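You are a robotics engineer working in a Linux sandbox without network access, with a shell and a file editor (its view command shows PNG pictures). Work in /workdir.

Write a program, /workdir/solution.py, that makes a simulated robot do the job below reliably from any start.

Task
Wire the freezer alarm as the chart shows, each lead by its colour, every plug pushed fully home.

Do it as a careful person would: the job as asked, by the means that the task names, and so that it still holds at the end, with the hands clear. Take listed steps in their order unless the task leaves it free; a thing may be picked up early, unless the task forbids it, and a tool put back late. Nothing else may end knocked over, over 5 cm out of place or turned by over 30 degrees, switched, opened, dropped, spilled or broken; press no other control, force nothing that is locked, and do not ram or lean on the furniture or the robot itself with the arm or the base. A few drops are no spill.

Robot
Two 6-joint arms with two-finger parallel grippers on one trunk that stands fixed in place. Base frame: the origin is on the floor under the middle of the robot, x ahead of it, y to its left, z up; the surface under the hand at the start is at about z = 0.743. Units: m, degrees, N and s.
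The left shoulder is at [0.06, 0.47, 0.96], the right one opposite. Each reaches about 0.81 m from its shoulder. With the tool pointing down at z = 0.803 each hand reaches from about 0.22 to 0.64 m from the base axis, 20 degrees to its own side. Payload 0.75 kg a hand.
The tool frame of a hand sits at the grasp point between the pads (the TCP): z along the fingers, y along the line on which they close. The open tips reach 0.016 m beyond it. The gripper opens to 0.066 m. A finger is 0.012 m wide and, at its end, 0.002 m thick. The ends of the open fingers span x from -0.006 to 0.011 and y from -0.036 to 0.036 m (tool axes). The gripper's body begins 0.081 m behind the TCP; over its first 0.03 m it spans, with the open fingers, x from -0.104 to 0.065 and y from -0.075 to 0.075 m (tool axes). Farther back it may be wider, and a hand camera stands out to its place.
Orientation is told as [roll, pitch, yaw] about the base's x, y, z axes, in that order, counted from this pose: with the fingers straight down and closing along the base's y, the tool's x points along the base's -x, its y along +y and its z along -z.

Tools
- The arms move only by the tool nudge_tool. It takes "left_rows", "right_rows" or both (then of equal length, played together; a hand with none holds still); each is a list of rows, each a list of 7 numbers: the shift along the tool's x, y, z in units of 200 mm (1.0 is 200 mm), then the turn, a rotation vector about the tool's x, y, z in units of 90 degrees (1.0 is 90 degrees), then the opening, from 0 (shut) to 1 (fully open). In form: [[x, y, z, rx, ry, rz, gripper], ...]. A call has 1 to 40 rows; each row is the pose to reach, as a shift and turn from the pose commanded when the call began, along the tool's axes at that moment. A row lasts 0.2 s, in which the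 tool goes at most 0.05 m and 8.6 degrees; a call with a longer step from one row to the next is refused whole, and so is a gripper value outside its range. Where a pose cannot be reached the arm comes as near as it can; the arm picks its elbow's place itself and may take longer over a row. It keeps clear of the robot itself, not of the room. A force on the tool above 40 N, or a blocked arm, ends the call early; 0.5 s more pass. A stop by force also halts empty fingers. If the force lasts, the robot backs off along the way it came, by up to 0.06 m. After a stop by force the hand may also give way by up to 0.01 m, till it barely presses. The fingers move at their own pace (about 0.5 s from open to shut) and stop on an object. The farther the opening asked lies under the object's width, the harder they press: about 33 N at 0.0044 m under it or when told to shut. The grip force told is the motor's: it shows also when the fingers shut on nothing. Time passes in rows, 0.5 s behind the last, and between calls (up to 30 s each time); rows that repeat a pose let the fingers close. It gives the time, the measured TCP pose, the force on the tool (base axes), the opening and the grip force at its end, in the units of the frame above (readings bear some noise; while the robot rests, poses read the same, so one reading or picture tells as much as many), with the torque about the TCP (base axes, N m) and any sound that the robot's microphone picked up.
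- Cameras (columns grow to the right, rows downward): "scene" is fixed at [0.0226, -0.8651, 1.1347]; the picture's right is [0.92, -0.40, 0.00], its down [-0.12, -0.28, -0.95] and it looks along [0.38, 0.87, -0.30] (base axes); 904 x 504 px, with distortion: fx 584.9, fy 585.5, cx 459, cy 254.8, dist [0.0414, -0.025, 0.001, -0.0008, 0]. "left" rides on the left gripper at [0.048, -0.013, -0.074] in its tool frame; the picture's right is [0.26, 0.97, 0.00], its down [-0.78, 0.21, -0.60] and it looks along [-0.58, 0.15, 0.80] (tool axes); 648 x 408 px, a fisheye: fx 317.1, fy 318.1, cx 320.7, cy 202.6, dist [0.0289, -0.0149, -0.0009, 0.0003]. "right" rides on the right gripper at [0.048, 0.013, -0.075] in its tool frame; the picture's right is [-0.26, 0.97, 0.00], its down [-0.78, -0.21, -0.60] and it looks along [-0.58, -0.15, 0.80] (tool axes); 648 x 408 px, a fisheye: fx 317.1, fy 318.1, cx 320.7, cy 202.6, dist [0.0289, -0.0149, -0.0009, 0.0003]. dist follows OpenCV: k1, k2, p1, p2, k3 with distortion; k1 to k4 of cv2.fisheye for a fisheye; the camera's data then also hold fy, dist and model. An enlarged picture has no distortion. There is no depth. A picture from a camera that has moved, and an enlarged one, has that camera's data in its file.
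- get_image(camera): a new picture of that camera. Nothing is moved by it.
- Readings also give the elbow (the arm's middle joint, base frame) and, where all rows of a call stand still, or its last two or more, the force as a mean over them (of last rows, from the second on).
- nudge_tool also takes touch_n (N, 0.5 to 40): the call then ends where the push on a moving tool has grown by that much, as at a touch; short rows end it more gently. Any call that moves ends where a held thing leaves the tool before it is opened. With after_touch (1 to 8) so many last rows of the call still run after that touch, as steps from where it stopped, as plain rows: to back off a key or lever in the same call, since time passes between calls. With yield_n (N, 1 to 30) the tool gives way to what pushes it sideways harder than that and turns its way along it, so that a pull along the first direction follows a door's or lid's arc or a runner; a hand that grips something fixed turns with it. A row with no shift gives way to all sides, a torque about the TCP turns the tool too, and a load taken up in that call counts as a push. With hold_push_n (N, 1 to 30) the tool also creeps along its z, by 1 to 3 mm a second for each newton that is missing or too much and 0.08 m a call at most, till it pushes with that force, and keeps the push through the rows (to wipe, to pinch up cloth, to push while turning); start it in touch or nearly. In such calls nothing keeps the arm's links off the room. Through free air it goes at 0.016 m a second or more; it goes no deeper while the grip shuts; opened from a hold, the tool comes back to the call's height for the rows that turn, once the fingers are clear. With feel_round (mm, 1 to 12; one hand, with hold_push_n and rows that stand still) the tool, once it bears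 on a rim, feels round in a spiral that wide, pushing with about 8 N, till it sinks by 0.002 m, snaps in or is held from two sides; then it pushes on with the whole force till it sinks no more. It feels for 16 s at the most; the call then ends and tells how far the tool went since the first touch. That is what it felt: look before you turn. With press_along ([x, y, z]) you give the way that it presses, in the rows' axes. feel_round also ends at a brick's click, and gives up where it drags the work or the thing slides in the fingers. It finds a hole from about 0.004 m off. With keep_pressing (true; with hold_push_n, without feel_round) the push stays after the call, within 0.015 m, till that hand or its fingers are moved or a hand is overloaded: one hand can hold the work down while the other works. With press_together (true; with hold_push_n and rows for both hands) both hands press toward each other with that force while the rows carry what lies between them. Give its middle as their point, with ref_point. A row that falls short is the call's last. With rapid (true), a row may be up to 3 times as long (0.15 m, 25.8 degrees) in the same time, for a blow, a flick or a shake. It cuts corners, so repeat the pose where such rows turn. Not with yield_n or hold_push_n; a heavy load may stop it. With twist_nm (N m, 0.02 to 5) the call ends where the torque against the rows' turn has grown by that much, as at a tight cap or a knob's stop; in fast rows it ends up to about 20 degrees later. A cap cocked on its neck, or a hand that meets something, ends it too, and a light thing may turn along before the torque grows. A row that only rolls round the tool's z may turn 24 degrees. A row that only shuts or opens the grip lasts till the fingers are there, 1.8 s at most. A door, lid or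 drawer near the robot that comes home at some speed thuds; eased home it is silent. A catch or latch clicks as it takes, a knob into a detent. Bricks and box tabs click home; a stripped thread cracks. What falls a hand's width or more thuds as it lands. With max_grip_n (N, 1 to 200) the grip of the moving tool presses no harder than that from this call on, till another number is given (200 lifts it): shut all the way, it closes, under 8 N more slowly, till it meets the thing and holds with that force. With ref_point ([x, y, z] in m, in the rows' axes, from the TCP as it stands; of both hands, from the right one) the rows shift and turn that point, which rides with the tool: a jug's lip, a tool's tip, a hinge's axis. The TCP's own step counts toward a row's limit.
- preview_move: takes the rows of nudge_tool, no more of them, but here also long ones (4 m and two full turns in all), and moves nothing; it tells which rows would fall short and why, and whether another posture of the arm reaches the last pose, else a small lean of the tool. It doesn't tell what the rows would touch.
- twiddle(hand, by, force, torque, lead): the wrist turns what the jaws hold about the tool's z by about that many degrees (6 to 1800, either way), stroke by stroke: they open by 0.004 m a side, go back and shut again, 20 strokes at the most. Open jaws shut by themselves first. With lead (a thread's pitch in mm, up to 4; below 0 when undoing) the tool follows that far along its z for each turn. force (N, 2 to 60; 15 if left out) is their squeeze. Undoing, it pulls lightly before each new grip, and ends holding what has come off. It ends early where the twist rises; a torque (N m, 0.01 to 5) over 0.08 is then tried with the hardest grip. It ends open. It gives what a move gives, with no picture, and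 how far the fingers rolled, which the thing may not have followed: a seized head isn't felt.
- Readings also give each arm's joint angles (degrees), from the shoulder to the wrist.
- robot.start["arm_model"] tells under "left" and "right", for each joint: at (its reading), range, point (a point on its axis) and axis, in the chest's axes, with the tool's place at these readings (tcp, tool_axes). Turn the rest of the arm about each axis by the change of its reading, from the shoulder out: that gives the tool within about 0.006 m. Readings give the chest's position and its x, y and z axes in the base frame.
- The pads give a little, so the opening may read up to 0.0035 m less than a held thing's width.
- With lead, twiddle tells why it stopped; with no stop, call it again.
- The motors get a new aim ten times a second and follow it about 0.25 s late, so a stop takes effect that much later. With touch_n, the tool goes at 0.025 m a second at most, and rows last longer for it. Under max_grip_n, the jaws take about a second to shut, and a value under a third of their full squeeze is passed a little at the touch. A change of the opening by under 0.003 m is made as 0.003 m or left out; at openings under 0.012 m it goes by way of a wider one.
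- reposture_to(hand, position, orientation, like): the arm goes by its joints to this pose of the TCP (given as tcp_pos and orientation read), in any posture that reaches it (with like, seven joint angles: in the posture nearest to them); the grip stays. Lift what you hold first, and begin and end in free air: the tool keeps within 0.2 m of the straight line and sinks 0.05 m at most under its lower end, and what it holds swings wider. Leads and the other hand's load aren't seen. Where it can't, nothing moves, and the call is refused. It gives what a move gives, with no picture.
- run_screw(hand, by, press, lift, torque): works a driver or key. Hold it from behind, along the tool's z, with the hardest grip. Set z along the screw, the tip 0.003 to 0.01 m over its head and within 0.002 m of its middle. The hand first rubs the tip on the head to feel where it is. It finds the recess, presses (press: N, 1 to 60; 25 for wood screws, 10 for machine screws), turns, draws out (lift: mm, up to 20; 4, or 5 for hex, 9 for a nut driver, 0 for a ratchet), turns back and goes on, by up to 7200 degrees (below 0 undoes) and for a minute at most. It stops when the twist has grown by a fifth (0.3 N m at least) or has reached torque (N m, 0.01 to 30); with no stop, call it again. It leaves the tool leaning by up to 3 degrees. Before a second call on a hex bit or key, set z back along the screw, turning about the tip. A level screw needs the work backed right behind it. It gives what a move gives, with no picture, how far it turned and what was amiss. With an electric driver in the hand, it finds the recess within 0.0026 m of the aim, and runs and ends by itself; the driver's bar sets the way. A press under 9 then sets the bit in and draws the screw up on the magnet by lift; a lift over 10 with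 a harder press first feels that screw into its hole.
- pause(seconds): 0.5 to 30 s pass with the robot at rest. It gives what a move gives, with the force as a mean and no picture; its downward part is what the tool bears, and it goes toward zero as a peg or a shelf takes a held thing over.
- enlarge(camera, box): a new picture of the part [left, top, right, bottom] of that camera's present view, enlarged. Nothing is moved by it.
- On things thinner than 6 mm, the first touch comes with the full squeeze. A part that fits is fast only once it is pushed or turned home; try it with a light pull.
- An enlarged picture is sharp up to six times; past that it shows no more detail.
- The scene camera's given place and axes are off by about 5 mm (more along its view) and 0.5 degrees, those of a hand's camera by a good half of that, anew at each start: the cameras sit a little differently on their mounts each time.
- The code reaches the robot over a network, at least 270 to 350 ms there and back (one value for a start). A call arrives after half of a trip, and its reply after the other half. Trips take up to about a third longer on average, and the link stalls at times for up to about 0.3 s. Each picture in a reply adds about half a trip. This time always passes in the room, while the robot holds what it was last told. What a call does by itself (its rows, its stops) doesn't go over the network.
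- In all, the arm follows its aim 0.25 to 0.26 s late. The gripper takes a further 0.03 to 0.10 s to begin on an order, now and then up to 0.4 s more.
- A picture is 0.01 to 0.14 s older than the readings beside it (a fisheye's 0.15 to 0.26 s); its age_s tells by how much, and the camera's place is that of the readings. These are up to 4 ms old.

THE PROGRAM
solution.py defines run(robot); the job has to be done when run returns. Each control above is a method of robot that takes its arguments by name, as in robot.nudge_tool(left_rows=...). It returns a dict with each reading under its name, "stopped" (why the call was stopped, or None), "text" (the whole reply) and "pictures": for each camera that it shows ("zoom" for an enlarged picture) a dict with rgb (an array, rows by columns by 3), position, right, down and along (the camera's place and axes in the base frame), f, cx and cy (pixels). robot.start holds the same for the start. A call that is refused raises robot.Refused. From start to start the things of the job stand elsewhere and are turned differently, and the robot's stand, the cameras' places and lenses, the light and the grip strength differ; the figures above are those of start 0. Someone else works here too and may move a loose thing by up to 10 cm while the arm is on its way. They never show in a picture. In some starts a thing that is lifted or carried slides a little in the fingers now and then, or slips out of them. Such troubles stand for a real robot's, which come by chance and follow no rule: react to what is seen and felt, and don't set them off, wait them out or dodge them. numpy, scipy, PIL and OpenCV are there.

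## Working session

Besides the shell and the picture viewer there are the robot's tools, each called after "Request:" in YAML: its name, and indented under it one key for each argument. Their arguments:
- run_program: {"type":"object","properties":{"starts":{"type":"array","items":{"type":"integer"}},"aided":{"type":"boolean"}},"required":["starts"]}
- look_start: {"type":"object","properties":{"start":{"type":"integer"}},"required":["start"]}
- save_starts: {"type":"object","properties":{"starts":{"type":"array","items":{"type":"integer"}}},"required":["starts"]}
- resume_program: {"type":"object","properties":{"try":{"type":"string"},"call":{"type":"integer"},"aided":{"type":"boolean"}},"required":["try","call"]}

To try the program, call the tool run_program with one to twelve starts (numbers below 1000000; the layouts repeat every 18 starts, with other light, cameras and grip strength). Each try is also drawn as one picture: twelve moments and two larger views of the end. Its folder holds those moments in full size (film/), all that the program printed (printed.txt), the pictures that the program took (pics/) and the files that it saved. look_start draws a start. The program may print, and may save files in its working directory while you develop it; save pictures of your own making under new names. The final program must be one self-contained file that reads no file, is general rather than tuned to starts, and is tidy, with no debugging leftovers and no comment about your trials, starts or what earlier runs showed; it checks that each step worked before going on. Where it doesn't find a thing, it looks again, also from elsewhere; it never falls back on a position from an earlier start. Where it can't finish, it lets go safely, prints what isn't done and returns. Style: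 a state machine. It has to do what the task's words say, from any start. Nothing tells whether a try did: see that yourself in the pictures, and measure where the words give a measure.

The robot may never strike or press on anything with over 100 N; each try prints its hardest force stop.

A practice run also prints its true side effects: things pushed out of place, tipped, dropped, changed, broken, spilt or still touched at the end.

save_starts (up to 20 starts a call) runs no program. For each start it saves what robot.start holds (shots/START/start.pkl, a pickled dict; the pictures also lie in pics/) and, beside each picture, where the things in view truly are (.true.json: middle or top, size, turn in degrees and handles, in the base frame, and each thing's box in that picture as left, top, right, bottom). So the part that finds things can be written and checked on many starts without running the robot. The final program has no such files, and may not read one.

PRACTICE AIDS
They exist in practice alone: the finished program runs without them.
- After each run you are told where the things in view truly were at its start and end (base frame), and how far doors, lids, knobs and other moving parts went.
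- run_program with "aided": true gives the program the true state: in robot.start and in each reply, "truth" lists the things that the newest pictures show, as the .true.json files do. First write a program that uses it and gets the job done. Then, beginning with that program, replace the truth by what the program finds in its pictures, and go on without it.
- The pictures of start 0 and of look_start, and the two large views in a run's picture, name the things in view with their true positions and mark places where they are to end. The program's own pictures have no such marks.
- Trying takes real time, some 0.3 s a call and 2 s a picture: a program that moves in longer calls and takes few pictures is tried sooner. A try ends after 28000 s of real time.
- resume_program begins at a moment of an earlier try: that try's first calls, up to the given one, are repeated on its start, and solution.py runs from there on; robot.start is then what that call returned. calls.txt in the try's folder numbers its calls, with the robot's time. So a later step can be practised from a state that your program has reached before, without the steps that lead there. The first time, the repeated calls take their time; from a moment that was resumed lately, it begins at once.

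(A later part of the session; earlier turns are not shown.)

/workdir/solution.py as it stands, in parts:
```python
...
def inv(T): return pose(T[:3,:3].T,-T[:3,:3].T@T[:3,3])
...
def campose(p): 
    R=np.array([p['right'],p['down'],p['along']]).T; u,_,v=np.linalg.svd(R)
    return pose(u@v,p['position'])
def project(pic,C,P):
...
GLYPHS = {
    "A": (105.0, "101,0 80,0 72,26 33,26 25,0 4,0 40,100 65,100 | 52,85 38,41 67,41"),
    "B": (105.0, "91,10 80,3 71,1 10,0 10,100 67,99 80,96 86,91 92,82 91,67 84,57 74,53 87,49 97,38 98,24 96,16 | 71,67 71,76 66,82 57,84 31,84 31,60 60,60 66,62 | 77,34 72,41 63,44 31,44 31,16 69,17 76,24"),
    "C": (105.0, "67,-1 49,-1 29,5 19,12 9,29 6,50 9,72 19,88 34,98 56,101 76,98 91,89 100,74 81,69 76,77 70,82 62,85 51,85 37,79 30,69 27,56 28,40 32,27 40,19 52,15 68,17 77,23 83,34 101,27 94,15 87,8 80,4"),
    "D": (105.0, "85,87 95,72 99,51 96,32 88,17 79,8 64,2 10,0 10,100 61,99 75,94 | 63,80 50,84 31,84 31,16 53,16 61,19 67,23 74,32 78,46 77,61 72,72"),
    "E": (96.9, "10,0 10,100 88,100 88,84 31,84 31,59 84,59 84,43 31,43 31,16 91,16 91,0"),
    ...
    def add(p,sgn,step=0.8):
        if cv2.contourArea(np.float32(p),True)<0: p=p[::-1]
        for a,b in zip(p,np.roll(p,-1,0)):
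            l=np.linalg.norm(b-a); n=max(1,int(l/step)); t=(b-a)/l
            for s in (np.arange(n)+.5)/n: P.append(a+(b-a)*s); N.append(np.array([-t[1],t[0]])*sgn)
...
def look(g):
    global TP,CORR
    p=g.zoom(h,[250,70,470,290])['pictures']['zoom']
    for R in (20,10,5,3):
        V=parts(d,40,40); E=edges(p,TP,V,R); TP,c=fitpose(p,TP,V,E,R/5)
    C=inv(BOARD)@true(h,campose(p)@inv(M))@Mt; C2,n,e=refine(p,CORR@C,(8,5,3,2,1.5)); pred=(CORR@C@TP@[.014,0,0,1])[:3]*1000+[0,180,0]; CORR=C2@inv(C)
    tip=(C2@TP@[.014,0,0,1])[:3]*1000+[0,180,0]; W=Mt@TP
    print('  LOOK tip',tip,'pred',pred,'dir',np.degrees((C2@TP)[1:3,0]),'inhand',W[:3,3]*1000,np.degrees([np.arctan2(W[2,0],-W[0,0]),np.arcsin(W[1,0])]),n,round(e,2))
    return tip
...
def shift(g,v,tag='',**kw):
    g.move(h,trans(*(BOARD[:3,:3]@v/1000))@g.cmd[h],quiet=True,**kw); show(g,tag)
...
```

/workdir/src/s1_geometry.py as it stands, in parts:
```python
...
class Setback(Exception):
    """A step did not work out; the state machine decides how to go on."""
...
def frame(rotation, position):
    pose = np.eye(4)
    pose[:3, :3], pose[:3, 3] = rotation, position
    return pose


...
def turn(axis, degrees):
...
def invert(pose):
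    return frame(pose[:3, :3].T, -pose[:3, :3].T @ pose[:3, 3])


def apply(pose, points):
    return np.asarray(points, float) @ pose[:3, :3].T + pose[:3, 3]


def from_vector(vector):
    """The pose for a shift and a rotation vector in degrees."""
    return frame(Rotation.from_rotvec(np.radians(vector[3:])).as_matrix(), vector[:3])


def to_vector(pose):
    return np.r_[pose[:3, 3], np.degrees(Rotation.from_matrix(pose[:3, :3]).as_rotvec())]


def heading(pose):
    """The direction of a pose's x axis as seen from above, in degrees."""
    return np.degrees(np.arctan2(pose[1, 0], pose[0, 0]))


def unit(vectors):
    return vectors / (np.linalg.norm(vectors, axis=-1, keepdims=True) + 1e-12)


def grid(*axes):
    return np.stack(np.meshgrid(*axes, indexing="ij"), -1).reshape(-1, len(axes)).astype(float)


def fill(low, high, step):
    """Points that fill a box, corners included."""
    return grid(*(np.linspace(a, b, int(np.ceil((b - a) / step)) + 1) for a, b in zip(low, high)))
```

```bash
cd /workdir/src && { cat <<'E'
# ---------------------------------------------------------------------------------------------
# The things of the job
# ---------------------------------------------------------------------------------------------

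@dataclass(frozen=True)
class Socket:
    name: str
    y: float
    on_alarm: bool
    radius: float = 2.2
    depth: float = 14.0

    def __str__(self):
        return f"the alarm's {self.name}" if self.on_alarm else f"the {self.name} box"


SOCKETS = (
    Socket("LAMP", 360, False), Socket("WHITE FREEZER", 220, False),
    Socket("A", 90, True), Socket("B", 45, True), Socket("BELL", 0, True),
    Socket("LAMP", -45, True), Socket("DC IN", -90, True, 3.25, 10.0),
    Socket("BLACK FREEZER", -180, False), Socket("BELL", -280, False),
    Socket("BATTERY", -380, False, 3.25, 10.0),
)
BOXES = {
    "lamp": ((0, 325, -30), (68, 395, 33)),
    "dome": ((16, 342, 33), (52, 378, 72)),
    "white": ((0, 179, -30), (60, 261, 37)),
    "white probe": ((22, 212, 37), (38, 228, 77)),
    "alarm": ((0, -119, -30), (80, 119, 62)),
    "black": ((0, -221, -30), (60, -139, 37)),
    "black probe": ((22, -188, 37), (38, -172, 77)),
    "bell": ((0, -316, -30), (70, -244, 43)),
    "battery": ((0, -416, -30), (85, -344, 37)),
    "board": ((-8, -440, -45), (98, 425, -30)),
    "chart": ((165, -215, -45), (330, 215, 330)),
}
TABLE_Z = -45.0
TABLE_HEIGHT = 743.0
WORK_AREA = ((-335, -655), (40, 655))
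PLUG_RADIUS = 6.5
PLUG_Z = TABLE_Z + PLUG_RADIUS
PLUG_MIDDLE = -14.0
PLUG_BODY = ((0, 5.8), (-0.2, 6.3), (-0.7, 6.5), (-26.7, 6.5), (-27.35, 6.33), (-27.83, 5.85),
             (-28, 5.2))
PLUG_SLEEVE = ((-28, 4.2), (-38, 3.05))
PLUG_PIN = ((0, 3.2), (14, 3.2))
PLUG_CORD = ((-38, 2.4), (-52, 4.0))

# Lowest and highest hue in degrees, and least saturation.
LEAD_COLOURS = {
    "red": (-20, 12, 0.5), "orange": (12, 36, 0.5), "yellow": (38, 70, 0.45),
    "green": (95, 170, 0.4), "purple": (250, 310, 0.35),
}
COLOURS = {**LEAD_COLOURS, "blue": (195, 240, 0.5), "wood": (20, 50, 0.25)}

# Text, y of its middle, z of its base line, height, width, and whether it is light on dark.
LABELS = (
    ("LAMP", 360.0, 12.32, 14.05, 58.72, True), ("WHITE", 220.1, 24.15, 8.7, 40.32, False),
    ("FREEZER", 220.0, 10.5, 8.7, 58.45, False), ("A", 90.05, 12.0, 12.86, 13.47, False),
    ("B", 45.1, 12.0, 12.88, 13.6, False), ("BELL", 0.15, 13.53, 9.63, 37.03, False),
    ("LAMP", -44.95, 14.15, 9.02, 36.9, False), ("DC IN", -89.82, 13.92, 9.36, 37.24, False),
    ("Frostrell", 87.9, 43.67, 7.08, 41.47, False), ("FREEZER", 37.45, 43.67, 7.08, 48.38, False),
    ("ALARM", -7.8, 43.67, 7.08, 37.34, False), ("BLACK", -180.0, 24.15, 8.7, 43.85, True),
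    ("FREEZER", -180.0, 10.5, 8.7, 58.45, True), ("BELL", -280.0, 16.35, 16.26, 61.44, True),
    ("BATTERY", -380.0, 17.18, 9.21, 61.61, True),
)

# The typeface at a height of 100: each letter's advance, outline and holes.
E
cat glyphs.txt; cat <<'E'
KERNING = {"AT": -10.8, "RY": -5.4, " A": -8.0}


def set_text(text):
    """The text's outlines, each with a flag for holes, and its width."""
    outlines, x = [], 0.0
    for index, letter in enumerate(text):
        advance, shape = GLYPHS[letter]
        for number, part in enumerate(filter(None, shape.split("|"))):
            corners = np.array([corner.split(",") for corner in part.split()], float)
            outlines.append((corners + (x, 0), number > 0))
        x += advance + KERNING.get(text[index:index + 2], 0)
    return outlines, x


def trace(corners, step, closed=True):
    """Evenly spaced points along a polyline, with its direction at each."""
    corners = np.vstack([corners, corners[:1]]) if closed else np.asarray(corners, float)
    sides = np.diff(corners, axis=0)
    ends = np.r_[0, np.cumsum(np.linalg.norm(sides, axis=1))]
    along = np.arange(step / 2, ends[-1], step)
    side = np.searchsorted(ends, along) - 1
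    directions = unit(sides[side])
    return corners[side] + directions * (along - ends[side])[:, None], directions


def face_edges():
    """Points on the edges of all labels and sockets, with normals toward the lighter side."""
    loops = []
    for text, middle, base, height, width, light in LABELS:
        outlines, length = set_text(text)
        for corners, hole in outlines:
            y = middle - (corners[:, 0] / length - 0.5) * width
            loops.append((np.c_[y, base + corners[:, 1] * height / 100], light != hole))
    angles = np.linspace(0, 2 * np.pi, 24, endpoint=False)
    for socket in SOCKETS:
        loops.append((socket.radius * np.c_[np.cos(angles), np.sin(angles)] + (socket.y, 0), False))
    points, normals = [], []
    for corners, light in loops:
        along, directions = trace(corners, 0.8)
        inward = np.sign(cv2.contourArea(np.float32(corners), True))
        points.append(along)
        normals.append(directions[:, ::-1] * (-1, 1) * (inward if light else -inward))
    return tuple(np.insert(np.vstack(part), 0, 0, axis=1) for part in (points, normals))


FACE_POINTS, FACE_NORMALS = face_edges()


def revolve(profile):
    """The corners of a solid of revolution about x."""
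    angles = np.linspace(0, 2 * np.pi, 40, endpoint=False)
    return np.vstack([np.c_[np.full(40, x), radius * np.cos(angles), radius * np.sin(angles)]
                      for x, radius in profile])


# ---------------------------------------------------------------------------------------------
# The hand, in its tool frame
# ---------------------------------------------------------------------------------------------

TOOL_DOWN = np.diag([-1.0, 1.0, -1.0, 1.0])
FULL_OPENING = 66.0
TIP_Z = 16.0
TIP_HALF_WIDTH = 5.1
HAND_BODY = np.vstack([fill(low, high, 13) for low, high in (
    ((-22, -76, -98), (22, 76, -74)), ((-35, -25, -133), (34, 25, -90)),
    ((-112, -21, -132), (-55, 21, -85)), ((45, -23, -98), (66, 23, -76)),
    ((-28, -28, -230), (28, 28, -133)))])
PLATFORM = ((-400, -625, 785), (180, 625, 836))


def finger_points(opening, side):
    """Points on the long edges of one finger."""
    z = np.linspace(TIP_Z, -74, 16)
    half_width = np.interp(z, (-75, -50, TIP_Z), (22, 28, TIP_HALF_WIDTH))
    inner = np.interp(z, (-50, TIP_Z), (6, 0))
    outer = np.interp(z, (-50, -35, TIP_Z), (27, 24, 1.5))
    return np.vstack([np.c_[edge * half_width, side * (opening / 2 + face), z]
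                      for edge in (-1, 1) for face in (inner, outer)])


E
} > s2_model.py
cat > s4_arm.py <<'E'
# ---------------------------------------------------------------------------------------------
# The arms
# ---------------------------------------------------------------------------------------------

class Linkage:
    """An arm's nominal kinematics in the base frame; joint angles are in radians."""

    UPPER_ARM = np.array([59.55, 0.0, 300.0])
    FOREARM = 300.0
    HAND = 199.7
    LIMITS = np.radians([(-150, 150), (-90, 67), (28, 168), (-150, 150), (8, 120), (-168, 168)])

    def __init__(self, side):
        self.shoulder = np.array([60.0, 470.0 * side, 960.0])

    def chain(self, joints):
        """The tool's pose, and a point on and the direction of each joint's axis."""
        links = (shift(*self.shoulder), shift(), shift(*self.UPPER_ARM) @ turn("y", -90),
                 shift(self.FOREARM), shift(), shift())
        pose, points, axes = np.eye(4), [], []
        for link, axis, angle in zip(links, "zyyxyx", np.degrees(joints)):
            pose = pose @ link @ turn(axis, angle)
            points.append(pose[:3, 3])
            axes.append(pose[:3, "xyz".index(axis)])
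        return pose @ shift(self.HAND) @ turn("y", 90), np.array(points), np.array(axes)

    def pose(self, joints):
        return self.chain(joints)[0]

    def jacobian(self, joints, point=(0, 0, 0)):
        """How a point given in the tool frame shifts, and the tool turns, with each joint."""
        pose, points, axes = self.chain(joints)
        return np.vstack([np.cross(axes, apply(pose, point) - points).T, axes.T])

    def solve(self, pose):
        """The joint angles for a pose, with the arm stretched out where it is too far."""
        wrist = apply(pose, (0, 0, -self.HAND)) - self.shoulder
        upper = np.linalg.norm(self.UPPER_ARM)
        crook = np.arctan2(self.UPPER_ARM[0], self.UPPER_ARM[2])
        cosine = (wrist @ wrist - upper ** 2 - self.FOREARM ** 2) / (2 * upper * self.FOREARM)
        bend = np.arccos(np.clip(cosine, -1, 1))
        waist = np.arctan2(wrist[1], wrist[0])
        lean = (np.arctan2(np.hypot(*wrist[:2]), wrist[2]) - crook
                - np.arctan2(self.FOREARM * np.sin(bend), upper + self.FOREARM * np.cos(bend)))
        forearm = turn("z", np.degrees(waist)) @ turn("y", np.degrees(lean + bend + crook) - 90)
        rest = forearm.T @ pose @ turn("y", -90)
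        return np.array([waist, lean, bend + crook, np.arctan2(rest[1, 0], -rest[2, 0]),
                         np.arccos(np.clip(rest[0, 0], -1, 1)), np.arctan2(rest[0, 1], rest[0, 2])])

    def margins(self, joints):
        """How many degrees each joint is inside its working range."""
        return np.degrees(np.minimum(joints - self.LIMITS[:, 0], self.LIMITS[:, 1] - joints))


class Arm:
    """One arm with its hand and camera. Its poses are true ones in the board's frame, except
    for reading and command, which are in the base frame as the motors know them."""

    STIFFNESS = 1000.0 * np.array([82, 255, 270, 65, 250, 20])
    DEAD_BAND = np.radians([0.15, 0.7, 0.36, 0.22, 0.2, 0.25])
    RESTING_LAG = np.radians([0, -0.35, 0, 0, 0, 0])
    # Spread of the unknowns: the board's pose, the hand's seat, joint offsets and joint sag.
    UNKNOWNS = np.r_[40, 40, 15, 0.1, 0.1, 5, 2, 2, 2, 0.4, 0.4, 0.4,
                     0.005, 0.025, 0.025, 0.05, 0.05, 0.05, np.full(6, 5e-5)]

    def __init__(self, robot, name):
        self.robot, self.name = robot, name
        self.side = 1 if name == "left" else -1
        self.linkage = Linkage(self.side)
        self.read(robot.start)
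        self.command = self.reading
        self.opening = self.width
        self.resting_lag = self.RESTING_LAG.copy()
        self.lens = Picture(robot.start["pictures"][name])
        self.gains = white_balance(self.lens)
        self.nominal_mount = invert(self.reading) @ self.lens.pose
        self.mount = self.nominal_mount
        self.board_guess = np.eye(4)
        self.errors = np.zeros(len(self.UNKNOWNS))
        self.sightings = []

    def read(self, reply):
        rotation = Rotation.from_euler("xyz", reply[f"{self.name}_orientation"], degrees=True)
        position = 1000 * np.array(reply[f"{self.name}_tcp_pos"])
        self.reading = frame(rotation.as_matrix(), position) @ TOOL_DOWN
        self.joints = self.linkage.solve(self.reading)
        self.width = 1000 * reply[f"{self.name}_gripper_width"]
        self.force = np.linalg.norm(reply[f"{self.name}_contact_force"])
        self.heard = str(reply.get("heard", ""))

    @property
    def lag(self):
        return self.linkage.solve(self.command) - self.joints

    @property
    def board(self):
        return self.board_guess @ from_vector(self.errors[:6])

    @property
    def pose(self):
        return self.true_pose(self.joints, self.errors)

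    def joint_errors(self, joints, errors):
        return errors[12:18] - errors[18:] * self.linkage.jacobian(joints)[2]

    def true_pose(self, joints, errors):
        tool = self.linkage.pose(joints + self.joint_errors(joints, errors))
        return invert(self.board_guess @ from_vector(errors[:6])) @ tool @ from_vector(errors[6:12])

    def joints_for(self, pose):
        """The joint readings at which the tool truly has this pose."""
        true = self.linkage.solve(self.board @ pose @ invert(from_vector(self.errors[6:12])))
        return true - self.joint_errors(true - self.errors[12:18], self.errors)

    def reaches(self, pose):
        return self.linkage.margins(self.joints_for(pose)).min() > 0

    def calibrate(self, sighting):
        """Fits the board's pose and the arm's errors to all sightings of the labels."""
        self.sightings.append((self.joints, sighting))

        def misfit(errors):
            parts = [errors / self.UNKNOWNS]
            for joints, seen in self.sightings:
                expected = invert(self.true_pose(joints, errors) @ self.mount) @ seen.origin
                parts.append(seen.weights @ to_vector(invert(seen.pose) @ expected))
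            return np.concatenate(parts)

        self.errors = least_squares(misfit, self.errors, x_scale=self.UNKNOWNS, loss="soft_l1",
                                    f_scale=2.5, max_nfev=30).x
        note("calibration", self.name, self.board[:3, 3], heading(self.board), self.errors[6:12], np.degrees(self.errors[12:18]), "worst", abs(misfit(self.errors)[24:]).max())  # DEV

    def look(self, box=None):
        """A new picture, enlarged to the box if one is given, with its camera's true pose."""
        if box is None:
            data = self.robot.get_image(camera=self.name)["pictures"][self.name]
        else:
            data = self.robot.enlarge(camera=self.name, box=box)["pictures"]["zoom"]
        picture = Picture(data, self.gains)
        self.reading = picture.pose @ invert(self.nominal_mount)
        self.joints = self.linkage.solve(self.reading)
        picture.pose = self.pose @ self.mount
        picture.mask_fingers(invert(self.mount), self.width)
        keep(self, picture)  # DEV
        return picture

    def look_at(self, points, margin):
        """An enlarged picture of these points."""
        pixels = self.lens.project(apply(invert(self.pose @ self.mount), points))
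        low = np.clip(pixels.min(0) - margin, 0, self.lens.size - 110)
        high = np.clip(pixels.max(0) + margin, low + 110, self.lens.size)
        return self.look([int(value) for value in (*low, *high)])

    def play(self, commands):
        """Sends commanded poses, one for each row."""
        for first in range(0, len(commands), 18):
            batch = commands[first:first + 18]
            steps = [to_vector(invert(self.command) @ pose) for pose in batch]
            grip = min(1.0, self.opening / FULL_OPENING)
            rows = [np.r_[step[:3] / 200, step[3:] / 90, grip].tolist() for step in steps]
            reply = self.robot.nudge_tool(**{f"{self.name}_rows": rows})
            self.command = batch[-1]
            self.read(reply)
            note_reply(self, reply)  # DEV
            if reply["stopped"]:
                self.command = self.reading
                raise Setback(f"the {self.name} arm was stopped: {reply['stopped']}")

    def glide(self, joints, step):
        """The commanded poses that lead to these joint angles, the tool going straight."""
        start, goal = self.linkage.solve(self.command), self.linkage.pose(joints)
        way = goal[:3, 3] - self.command[:3, 3]
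        count = int(max(np.linalg.norm(way) / step, np.degrees(abs(joints - start).max()) / 9)) + 1
        while True:
            poses = [self.command]
            for part in np.arange(1, count + 1) / count:
                between = start + part * (joints - start)
                for _ in range(3):
                    miss = self.command[:3, 3] + part * way - self.linkage.pose(between)[:3, 3]
                    lever = self.linkage.jacobian(between)[:3, :3]
                    between[:3] += np.linalg.solve(lever.T @ lever + 900 * np.eye(3), lever.T @ miss)
                poses.append(self.linkage.pose(between))
            moves = np.array([to_vector(invert(a) @ b) for a, b in zip(poses, poses[1:])])
            excess = max(np.linalg.norm(moves[:, :3], axis=1).max() / 45,
                         np.linalg.norm(moves[:, 3:], axis=1).max() / 6.5)
            if excess <= 1:
                return poses[1:]
            count = int(count * excess) + 1

    def travel(self, pose, step=30.0):
        """Goes to a pose through free air, to within a few millimetres."""
        joints = self.joints_for(pose)
        if self.linkage.margins(joints).min() < -2.5:
            raise Setback(f"the {self.name} arm cannot reach its goal")
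        friction = np.clip(joints - self.joints, -self.DEAD_BAND, self.DEAD_BAND)
        before = self.joints
        self.play(self.glide(joints + self.resting_lag + friction, step))
        self.learn_lag(before)

    def steer(self, pose, point=(0, 0, TIP_Z)):
        """A short move that brings a point of the tool to its place in this pose, allowing for
        the joints that stick until their command has crossed the dead band."""
        goal = self.linkage.pose(self.joints_for(pose))
        spin = to_vector(goal @ invert(self.reading))[3:]
        spin *= np.linalg.norm(spin) > 1.2
        error = self.board[:3, :3] @ (apply(pose, point) - apply(self.pose, point))
        lever = self.linkage.jacobian(self.joints, point)[:3]
        to_joints = np.linalg.inv(self.linkage.jacobian(self.joints))
        tension, move = self.lag - self.resting_lag, error.copy()
        for _ in range(300):
            pull = tension + to_joints @ np.r_[move, np.radians(spin)]
            miss = error - lever @ (pull - np.clip(pull, -self.DEAD_BAND, self.DEAD_BAND))
            if np.linalg.norm(miss) < 0.15:
                break
            move += 0.3 * miss
        before = self.joints
        self.slide(move, spin)
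        self.learn_lag(before)

    def slide(self, move, spin=(0, 0, 0)):
        """Shifts and turns the command along the base's axes."""
        count = int(max(np.linalg.norm(move) / 4, np.linalg.norm(spin) / 3)) + 1
        position = self.command[:3, 3]
        self.play([shift(*position) @ from_vector(np.r_[move, spin] * part) @ shift(*-position)
                   @ self.command for part in np.arange(1, count + 1) / count])

    def learn_lag(self, before):
        """Follows the middle of each joint's dead band after a move through free air."""
        moved, lag = self.joints - before, self.lag
        trust = np.clip((np.degrees(abs(moved)) - 0.08) / 0.3, 0, 0.6)
        self.resting_lag += trust * (lag - np.sign(moved) * self.DEAD_BAND - self.resting_lag)
        self.resting_lag = np.clip(self.resting_lag, lag - self.DEAD_BAND, lag + self.DEAD_BAND)

    def press(self, pose, lag, point, force):
        """Commands a pose plus the joints' give under a push along the board's x at this point."""
        joints = self.joints_for(pose)
        torques = self.linkage.jacobian(joints, point)[:3].T @ self.board[:3, 0] * force
        self.play(self.glide(joints + lag + torques / self.STIFFNESS, 8.0))

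    def relax(self):
        """Takes the load off the joints without moving the tool."""
        self.play(self.glide(self.joints + self.resting_lag, 15.0))

    def grip(self, opening):
        self.opening = opening
        self.play([self.command] * 3)


E
cat > s3_vision.py <<'E'
# ---------------------------------------------------------------------------------------------
# Pictures
# ---------------------------------------------------------------------------------------------

class Picture:
    """A picture with its lens, its camera's pose and a mask of what the fingers leave free."""

    def __init__(self, data, gains=1.0):
        self.rgb = np.float32(data["rgb"] * np.asarray(gains))
        self.size = np.array(self.rgb.shape[1::-1])
        self.focal = np.array([data["f"], data.get("fy", data["f"])])
        self.centre = np.array([data["cx"], data["cy"]])
        self.model, self.distortion = data.get("model"), data.get("dist")
        left, _, right = np.linalg.svd(np.column_stack([data["right"], data["down"], data["along"]]))
        self.pose = frame(left @ right, 1000 * np.array(data["position"]))
        self.free = np.ones(self.rgb.shape[:2], np.float32)

    def project(self, points):
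        """Pixels of points that are given in the camera's frame."""
        across, ahead, k = points[..., :2], points[..., 2:], self.distortion
        if self.model == "fisheye":
            radius = np.linalg.norm(across, axis=-1, keepdims=True) + 1e-9
            angle = np.minimum(np.arctan2(radius, ahead), 1.7)
            flat = across / radius * angle * np.polyval([*k[::-1], 1], angle ** 2)
        else:
            flat = np.clip(across / np.maximum(ahead, 0.1), -2, 2)
            if k is not None:
                square = (flat ** 2).sum(-1, keepdims=True)
                flat = flat * np.polyval([k[1], k[0], 1], np.minimum(square, 1.5))
        return flat * self.focal + self.centre

    def pixels(self, points):
        return self.project(apply(invert(self.pose), points))

    def mask_fingers(self, tool, opening):
        for side in (-1, 1):
            self.blank(self.free, apply(tool, finger_points(opening, side)))

    def blank(self, mask, points):
        """Clears the part of a mask that a convex solid in the camera's frame covers."""
        hull = cv2.convexHull(np.int32(np.round(self.project(points))))
        cv2.fillConvexPoly(mask, hull, 0)
        cv2.polylines(mask, [hull], True, 0, 4)


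def sample(image, pixels):
    """The image's values at any array of pixels; zero outside it."""
    flat = np.float32(pixels).reshape(-1, 2)
    padded = np.pad(flat, ((0, 1024 - len(flat) % 1024), (0, 0))).reshape(-1, 1024, 2)
    values = cv2.remap(image, padded, None, cv2.INTER_LINEAR).reshape(-1, *image.shape[2:])
    return values[:len(flat)].reshape(*pixels.shape[:-1], *image.shape[2:])


def white_balance(picture):
    """The channel gains that make the picture's table and walls grey."""
    _, saturation, value = cv2.split(cv2.cvtColor(picture.rgb, cv2.COLOR_RGB2HSV))
    pale = (saturation < 0.35) & (value > 60) & (value < 245)
    grey = np.median(picture.rgb[pale], axis=0) if pale.any() else np.ones(3)
    return grey.mean() / grey


def colour_masks(rgb, names):
    hue, saturation, value = cv2.split(cv2.cvtColor(rgb, cv2.COLOR_RGB2HSV))
    masks = {}
    for name in names:
        low, high, least = COLOURS[name]
        masks[name] = np.float32(((hue - low) % 360 < high - low) & (saturation > least)
                                 & (saturation * value > 22))
    return masks


def guess_board(pictures):
    """A rough pose of the board in the base frame, from the colours of its parts."""
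    patches = {
        "blue": np.vstack([fill((5, -411, 37), (80, -349, 37), 25),
                           fill((0, -411, -25), (0, -349, 10), 25)]),
        "red": np.vstack([fill((4, -312, 43), (66, -248, 43), 25),
                          fill((0, -312, -25), (0, -248, 10), 25)]),
        "orange": fill((26, 352, 48), (42, 368, 60), 16),
        "wood": np.vstack([fill((-7, -430, -34), (-7, 415, -34), 40),
                           grid((10, 45, 80), (-430, 150, 295, 412), (-30,))]),
    }
    places = grid(np.arange(340, 660, 10), np.arange(-300, 301, 10), (TABLE_HEIGHT - TABLE_Z,))
    yaws = np.arange(-26, 27, 2)
    scores = np.zeros((len(yaws), len(places)))
    for picture in pictures:
        for name, mask in colour_masks(picture.rgb, patches).items():
            mask = cv2.GaussianBlur(mask, (0, 0), 2.5)
            for row, yaw in enumerate(yaws):
                points = places[:, None] + apply(turn("z", yaw), patches[name])
                scores[row] += sample(mask, picture.pixels(points)).mean(1)
    row, column = np.unravel_index(scores.argmax(), scores.shape)
    note("board guess", places[column], yaws[row], scores.max())  # DEV
    if scores.max() < 1.2:
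        raise Setback("the board is not in sight")
    return shift(*places[column]) @ turn("z", yaws[row])


# ---------------------------------------------------------------------------------------------
# Fitting outlines to pictures
# ---------------------------------------------------------------------------------------------

@dataclass
class Fit:
    """A pose in the camera's frame, with the share of its outline that the picture bears out."""
    pose: np.ndarray
    support: float
    weights: np.ndarray
    origin: np.ndarray = None


class Outline:
    """The edges of a known thing in a picture. A subclass gives the edges at a pose and an image,
    contrast, that rises along their normals."""

    def __init__(self, picture, contrast):
        self.picture = picture
        self.contrast = cv2.GaussianBlur(contrast, (0, 0), 0.8)

    def edges(self, pose):
        """Points in the thing's frame, their pixels and their normals in the picture."""
        raise NotImplementedError

    def flatten(self, pose, points, tangents, rising):
        pixels, ahead, aside = (self.picture.project(apply(pose, points + 0.1 * step))
                                for step in (0, tangents, rising))
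        normals = unit(ahead - pixels)[:, ::-1] * (1, -1)
        return points, pixels, normals * np.sign((normals * (aside - pixels)).sum(1))[:, None]

    def slopes(self, lines, reach):
        values = sample(self.contrast, lines)
        return values[:, 2:] - values[:, :-2]

    def search(self, poses, reach, blur):
        """The best of these poses, shifted across the view by up to reach pixels."""
        scale = min(1.0, 1.2 / blur)
        smooth = cv2.resize(cv2.GaussianBlur(self.contrast, (0, 0), blur), None, fx=scale, fy=scale)
        field = np.dstack([cv2.Sobel(smooth, cv2.CV_32F, *order) for order in ((1, 0), (0, 1))])
        strength = np.linalg.norm(field, axis=2, keepdims=True)
        field /= strength + 0.3 * np.percentile(strength, 99) + 1e-6
        pad, best = int(reach * scale) + 1, (-np.inf, poses[0])
        for pose in poses:
            _, pixels, normals = self.edges(pose)
            if len(pixels) < 20:
                continue
            cells = np.int32(np.round((pixels + 0.5) * scale - 0.5))
            corner, span = cells.min(0), np.ptp(cells, axis=0) + 1
            template = np.zeros((span[1], span[0], 2), np.float32)
            np.add.at(template, tuple((cells - corner).T[::-1]), normals)
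            window = cv2.warpAffine(field, np.float32(np.c_[np.eye(2), pad - corner]),
                                    tuple(int(side) for side in span + 2 * pad))
            _, score, _, place = cv2.minMaxLoc(cv2.matchTemplate(window, template, cv2.TM_CCORR))
            if score / len(pixels) > best[0]:
                offset = (np.array(place) - pad) / scale / self.picture.focal * pose[2, 3]
                best = score / len(pixels), shift(*offset) @ pose
        return best[1]

    def locate(self, pose, reach):
        """The edges in view, each moved to the strongest step within reach pixels, if any."""
        points, pixels, normals = self.edges(pose)
        seen = sample(self.picture.free, pixels) > 0.99
        if seen.sum() < 30:
            raise Setback("too little of the thing is in view")
        points, pixels, normals = points[seen], pixels[seen], normals[seen]
        along = np.arange(-reach - 1, reach + 1.01, 0.5)
        slopes = self.slopes(pixels[:, None] + normals[:, None] * along[:, None], reach)
        rows, peaks = np.arange(len(points)), slopes[:, 1:-1].argmax(1) + 1
        before, peak, after = (slopes[rows, peaks + step] for step in (-1, 0, 1))
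        found = (peak >= np.maximum(before, after)) & (peak > 0.25 * np.percentile(peak, 85))
        offsets = along[peaks + 1] + 0.25 * (before - after) / (before - 2 * peak + after - 1e-9)
        targets = pixels + normals * offsets[:, None]
        return points[found], targets[found], normals[found], len(points)

    def refine(self, pose, prior, reaches):
        """Moves the outline onto the picture's edges; prior gives a pose's weighted misfit."""
        for reach in reaches:
            points, targets, normals, count = self.locate(pose, reach)

            def misfit(trial):
                gaps = ((self.picture.project(apply(trial, points)) - targets) * normals).sum(1)
                return np.r_[gaps, prior(trial)]

            for _ in range(4):
                gaps = misfit(pose)
                slopes = np.column_stack([misfit(pose @ from_vector(step)) - gaps
                                          for step in 0.001 * np.eye(6)]) / 0.001
                weights = np.ones(len(gaps))
                spread = reach / 4
                weights[:len(points)] = 40 / count / (spread ** 2 + gaps[:len(points)] ** 2)
                information = slopes.T @ (slopes * weights[:, None]) + 1e-4 * np.eye(6)
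                pose = pose @ from_vector(-np.linalg.solve(information, slopes.T @ (weights * gaps)))
        doubt = np.linalg.inv(information) + np.diag([0.4, 0.4, 0.4, 0.15, 0.15, 0.15]) ** 2
        support = (abs(gaps[:len(points)]) < reach / 2).sum() / count
        draw(self, pose, targets)  # DEV
        return Fit(pose, support, np.linalg.inv(np.linalg.cholesky(doubt)))


def near(expected, millimetres, degrees):
    """A prior that keeps a pose about this near to the expected one."""
    spread = np.r_[np.broadcast_to(millimetres, 3), np.broadcast_to(degrees, 3)]
    return lambda pose: to_vector(invert(expected) @ pose) / spread


class LabelOutline(Outline):
    """The labels and sockets within a span to either side of an origin on the boxes' fronts."""

    def __init__(self, picture, origin, span):
        super().__init__(picture, picture.rgb.mean(2))
        chosen = abs(FACE_POINTS[:, 1] - origin[1, 3]) < span
        self.points, self.rising = FACE_POINTS[chosen] - origin[:3, 3], FACE_NORMALS[chosen]

    def edges(self, pose):
        return self.flatten(pose, self.points, np.cross(self.rising, (1, 0, 0)), self.rising)


class FingerOutline(Outline):
    """The ends of both fingers against a lighter ground."""

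    def __init__(self, picture, opening):
        super().__init__(picture, np.sqrt(picture.rgb.max(2)))
        parts = []
        for side in (-1, 1):
            corners = np.array(FINGER_END) * (1, side, 1) + (0, side * opening / 2, 0)
            points, tangents = trace(corners, 0.3, closed=False)
            parts.append(np.hstack([points, tangents, unit(points - corners.mean(0))]))
        self.shape = np.hsplit(np.vstack(parts), 3)

    def edges(self, pose):
        return self.flatten(pose, *self.shape)


class PlugOutline(Outline):
    """The silhouette of a plug's body and sleeve."""

    SOLIDS = [revolve(part) for part in (PLUG_BODY, PLUG_SLEEVE, PLUG_PIN, PLUG_CORD)]

    def __init__(self, picture, colour):
        self.rgb = cv2.GaussianBlur(picture.rgb, (0, 0), 0.7)
        hue, saturation, value = cv2.split(cv2.cvtColor(self.rgb, cv2.COLOR_RGB2HSV))
        low, high, _ = COLOURS[colour]
        astray = abs((hue - (low + high) / 2 + 180) % 360 - 180) / (high - low)
        tint = np.clip(2.2 - 3 * astray, 0, 1) * saturation * value / (value + 30)
        super().__init__(picture, np.float32(tint))

    def edges(self, pose):
        parts = []
        for solid in self.SOLIDS[:2]:
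            flat = np.float32(self.picture.project(apply(pose, solid)))
            points, tangents = trace(solid[cv2.convexHull(flat, returnPoints=False)[:, 0]], 0.25)
            edge = self.flatten(pose, points, tangents, unit(solid.mean(0) - points))
            bare = np.ones_like(self.picture.free)
            for other in self.SOLIDS:
                if other is not solid:
                    self.picture.blank(bare, apply(pose, other))
            parts.append([part[sample(bare, edge[1]) > 0.99] for part in edge])
        return [np.vstack(part) for part in zip(*parts)]

    def slopes(self, lines, reach):
        if reach > 4:
            return super().slopes(lines, reach)
        values = np.sqrt(sample(self.rgb, lines))
        return np.linalg.norm(values[:, 2:] - values[:, :-2], axis=2)


def fit_fingers(picture, mount, opening):
    """The camera's true pose in the tool frame."""
    picture.free[:] = 1
    outline, expected = FingerOutline(picture, opening), invert(mount)
    trials = [shift(*expected[:3, 3] * change) @ expected for change in np.arange(-0.15, 0.16, 0.015)]
    pose = outline.search(trials, 0.12 * picture.focal[0], 2.0)
    fit = outline.refine(pose, near(expected, 5, 0.3), (8, 4, 2, 2))
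    note("fingers", fit.support, to_vector(invert(fit.pose) @ expected))  # DEV
    if fit.support < 0.7:
        raise Setback("the fingertips do not stand out")
    return invert(fit.pose)


def fit_labels(picture, y, doubt):
    """Where the labels near y are, if the picture's pose is good to within doubt millimetres."""
    origin = shift(0, y, 15)
    expected = invert(picture.pose) @ origin
    distance = np.linalg.norm(expected[:3, 3])
    scale = picture.focal[0] / distance
    steps = int(doubt / distance * 20)
    trials = [shift(*expected[:3, 3] * (1 + 0.035 * farther)) @ turn("z", 2 * rolled)
              @ frame(expected[:3, :3], 0)
              for farther, rolled in itertools.product(range(-steps, steps + 1), repeat=2)]
    outline = LabelOutline(picture, origin, 65)
    pose = outline.search(trials, doubt * scale, max(1.0, 0.5 * scale))
    prior = near(expected, doubt, doubt / 12)
    pose = outline.refine(pose, prior, (max(3.0, scale), 3, 2)).pose
    fit = LabelOutline(picture, origin, 200).refine(pose, prior, (2, 2, 1.5))
    note("labels", y, "support", fit.support, "moved", to_vector(invert(expected) @ fit.pose))  # DEV
    if fit.support < 0.55:
        raise Setback("the labels are not where they were expected")
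    fit.origin = origin
    return fit


E
cat > hook.py <<'E'


# ---- development aids ----
import pickle as _pickle, time as _time, os as _os, traceback as _tb
np.set_printoptions(precision=2, suppress=True, linewidth=220)
_LOG = []; _CALLS = [0]; _OUT = ['.']
def note(*a):
    print(f"#{_CALLS[0]}", *[f"{x:.2f}" if isinstance(x, (float, np.floating)) else x for x in a], flush=True)
def note_reply(arm, r):
    extra = [l for l in r['text'].split('\n') if not l.startswith(('left_', 'right_', 'chest', 'time_s')) and 'joints allow' not in l]
    if extra: note('  reply', extra)
def keep(arm, p):
    _LOG.append(dict(kind='picture', call=_CALLS[0], arm=arm.name, pose=p.pose, mount=arm.mount, width=arm.width, gains=arm.gains, joints=arm.joints, board=arm.board))
def draw(o, pose, targets):
    im = np.ascontiguousarray((255 * (np.clip(o.picture.rgb, 0, 255) / 255) ** .75).astype(np.uint8)[..., ::-1])
    im[cv2.Canny(np.uint8(o.picture.free * 255), 50, 100) > 0] = (255, 120, 0)
    for pts, c in ((o.edges(pose)[1], (255, 255, 0)), (targets, (255, 0, 255))):
        for u, v in pts: cv2.circle(im, (int(np.clip(u, -9, 2000) * 8), int(np.clip(v, -9, 2000) * 8)), 5, c, -1, cv2.LINE_AA, 3)
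    cv2.imwrite(f'{_OUT[0]}/fit_{_CALLS[0]:04d}_{type(o).__name__[0]}.jpg', im)
def save_image(tag, im): cv2.imwrite(f'{_OUT[0]}/fit_{_CALLS[0]:04d}_{tag}.jpg', im)
class _Spy:
    def __init__(s, robot): s._r = robot; s.start = robot.start; s.Refused = robot.Refused; _LOG.append(dict(kind='start', call=0, reply=robot.start))
    def __getattr__(s, n):
        def f(**k):
            r = getattr(s._r, n)(**k); _CALLS[0] += 1; _LOG.append(dict(kind=n, call=_CALLS[0], args=k, reply=r)); return r
        return f
if 'run' in globals():
    _run = run
    def run(robot):
        t = _time.time()
        try: _run(_Spy(robot))
        except Exception: print(_tb.format_exc()); raise
        finally:
            _pickle.dump(_LOG, open('log.pkl', 'wb')); print('real', round(_time.time() - t), 'cpu', round(_time.process_time()))
E
cat > build.py <<'E'
import sys,glob,re
def source(dev=True,extra=None):
    s=''.join(open(f).read() for f in sorted(glob.glob('/workdir/src/s[0-9]_*.py')))
    if extra: s+=open(extra).read()
    if dev: return s+open('/workdir/src/hook.py').read()
    return ''.join(l for l in s.splitlines(True) if not l.rstrip().endswith('# DEV')).rstrip()+'\n'
if __name__=='__main__':
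    a=sys.argv[1:]; open('/workdir/src/sol.py','w').write(source())
    open('/workdir/solution.py','w').write(source(a[:1]!=['final'],a[0] if a and a[0]!='final' else None))
E
cat > x1.py <<'E'
def run(robot):
    for n in ('left','right'):
        a=Arm(robot,n)
        a.opening=40; a.travel(shift(300,300*a.side,1000)@turn('y',28)@TOOL_DOWN); note(a.reading[:3,3],np.degrees(a.lag))
        a.look([200,60,440,230]); a.grip(20); a.look([200,60,440,230])
E
python3 build.py x1.py; cat > t1.py <<'E'
from sol import *
import pickle,time
ch=pickle.load(open('../tmp/charts.pkl','rb'))
for s in range(18):
    st=pickle.load(open(f'../shots/{s}/start.pkl','rb')); d=st['pictures']['scene']; g=white_balance(Picture(d)); t=time.time()
    B=guess_board([Picture(d,g)]); print(s,g,round(time.time()-t,1),(np.array(ch[s][0])*1000-apply(turn('z',ch[s][1]+90),(278,0,0)),ch[s][1]+90) if s in ch else '')
E
python3 t1.py
```

```text
#0 board guess [530. -40. 788.] -6 3.20
0 [0.97 1.   1.03] 0.3 
#0 board guess [530. -40. 788.] 4 2.77
1 [1.06 0.99 0.96] 0.4 
#0 board guess [ 560. -130.  788.] 0 3.21
2 [1.06 0.97 0.97] 0.3 
#0 board guess [490. -10. 788.] 8 3.32
3 [0.95 1.   1.05] 0.4 
#0 board guess [540. -10. 788.] -12 2.79
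4 [0.98 1.   1.02] 0.4 
#0 board guess [550. -20. 788.] -2 2.18
5 [0.98 1.   1.02] 0.4 
#0 board guess [530. -20. 788.] -2 2.69
6 [1.03 0.98 0.99] 0.3 (array([493.06, -60.77, 927.  ]), -5.0)
#0 board guess [520. -40. 788.] -8 1.47
7 [1.09 0.96 0.96] 0.3 
#0 board guess [540.  90. 788.] 8 2.14
8 [1.03 0.97 1.  ] 0.3 
#0 board guess [510.  50. 788.] 10 2.82
9 [1.06 1.   0.94] 0.3 (array([474.22, -92.27, 913.  ]), 10.0)
#0 board guess [490. -50. 788.] 2 2.74
10 [1.   0.98 1.02] 0.3 
#0 board guess [ 550. -100.  788.] -6 3.08
11 [0.97 0.98 1.05] 0.3 
#0 board guess [ 540. -170.  788.] -6 2.00
12 [0.98 1.02 1.  ] 0.3 
#0 board guess [510.  60. 788.] 12 2.93
13 [1.   0.98 1.02] 0.3 (array([467.07,  41.2 , 916.  ]), 12.0)
#0 board guess [ 500. -140.  788.] -2 2.50
14 [1.   0.98 1.01] 0.4 (array([460.38, -75.55, 913.  ]), 3.0)
#0 board guess [550. -80. 788.] 0 3.33
15 [1.02 0.99 1.  ] 0.4 (array([ 497.17, -179.3 ,  920.  ]), -2.0)
#0 board guess [550. -70. 788.] -8 3.05
16 [1.04 0.99 0.97] 0.4 
#0 board guess [390. -30. 788.] 24 1.32
17 [1.03 0.98 1.  ] 0.4 (array([422.52, -43.06, 926.  ]), 6.0)
```

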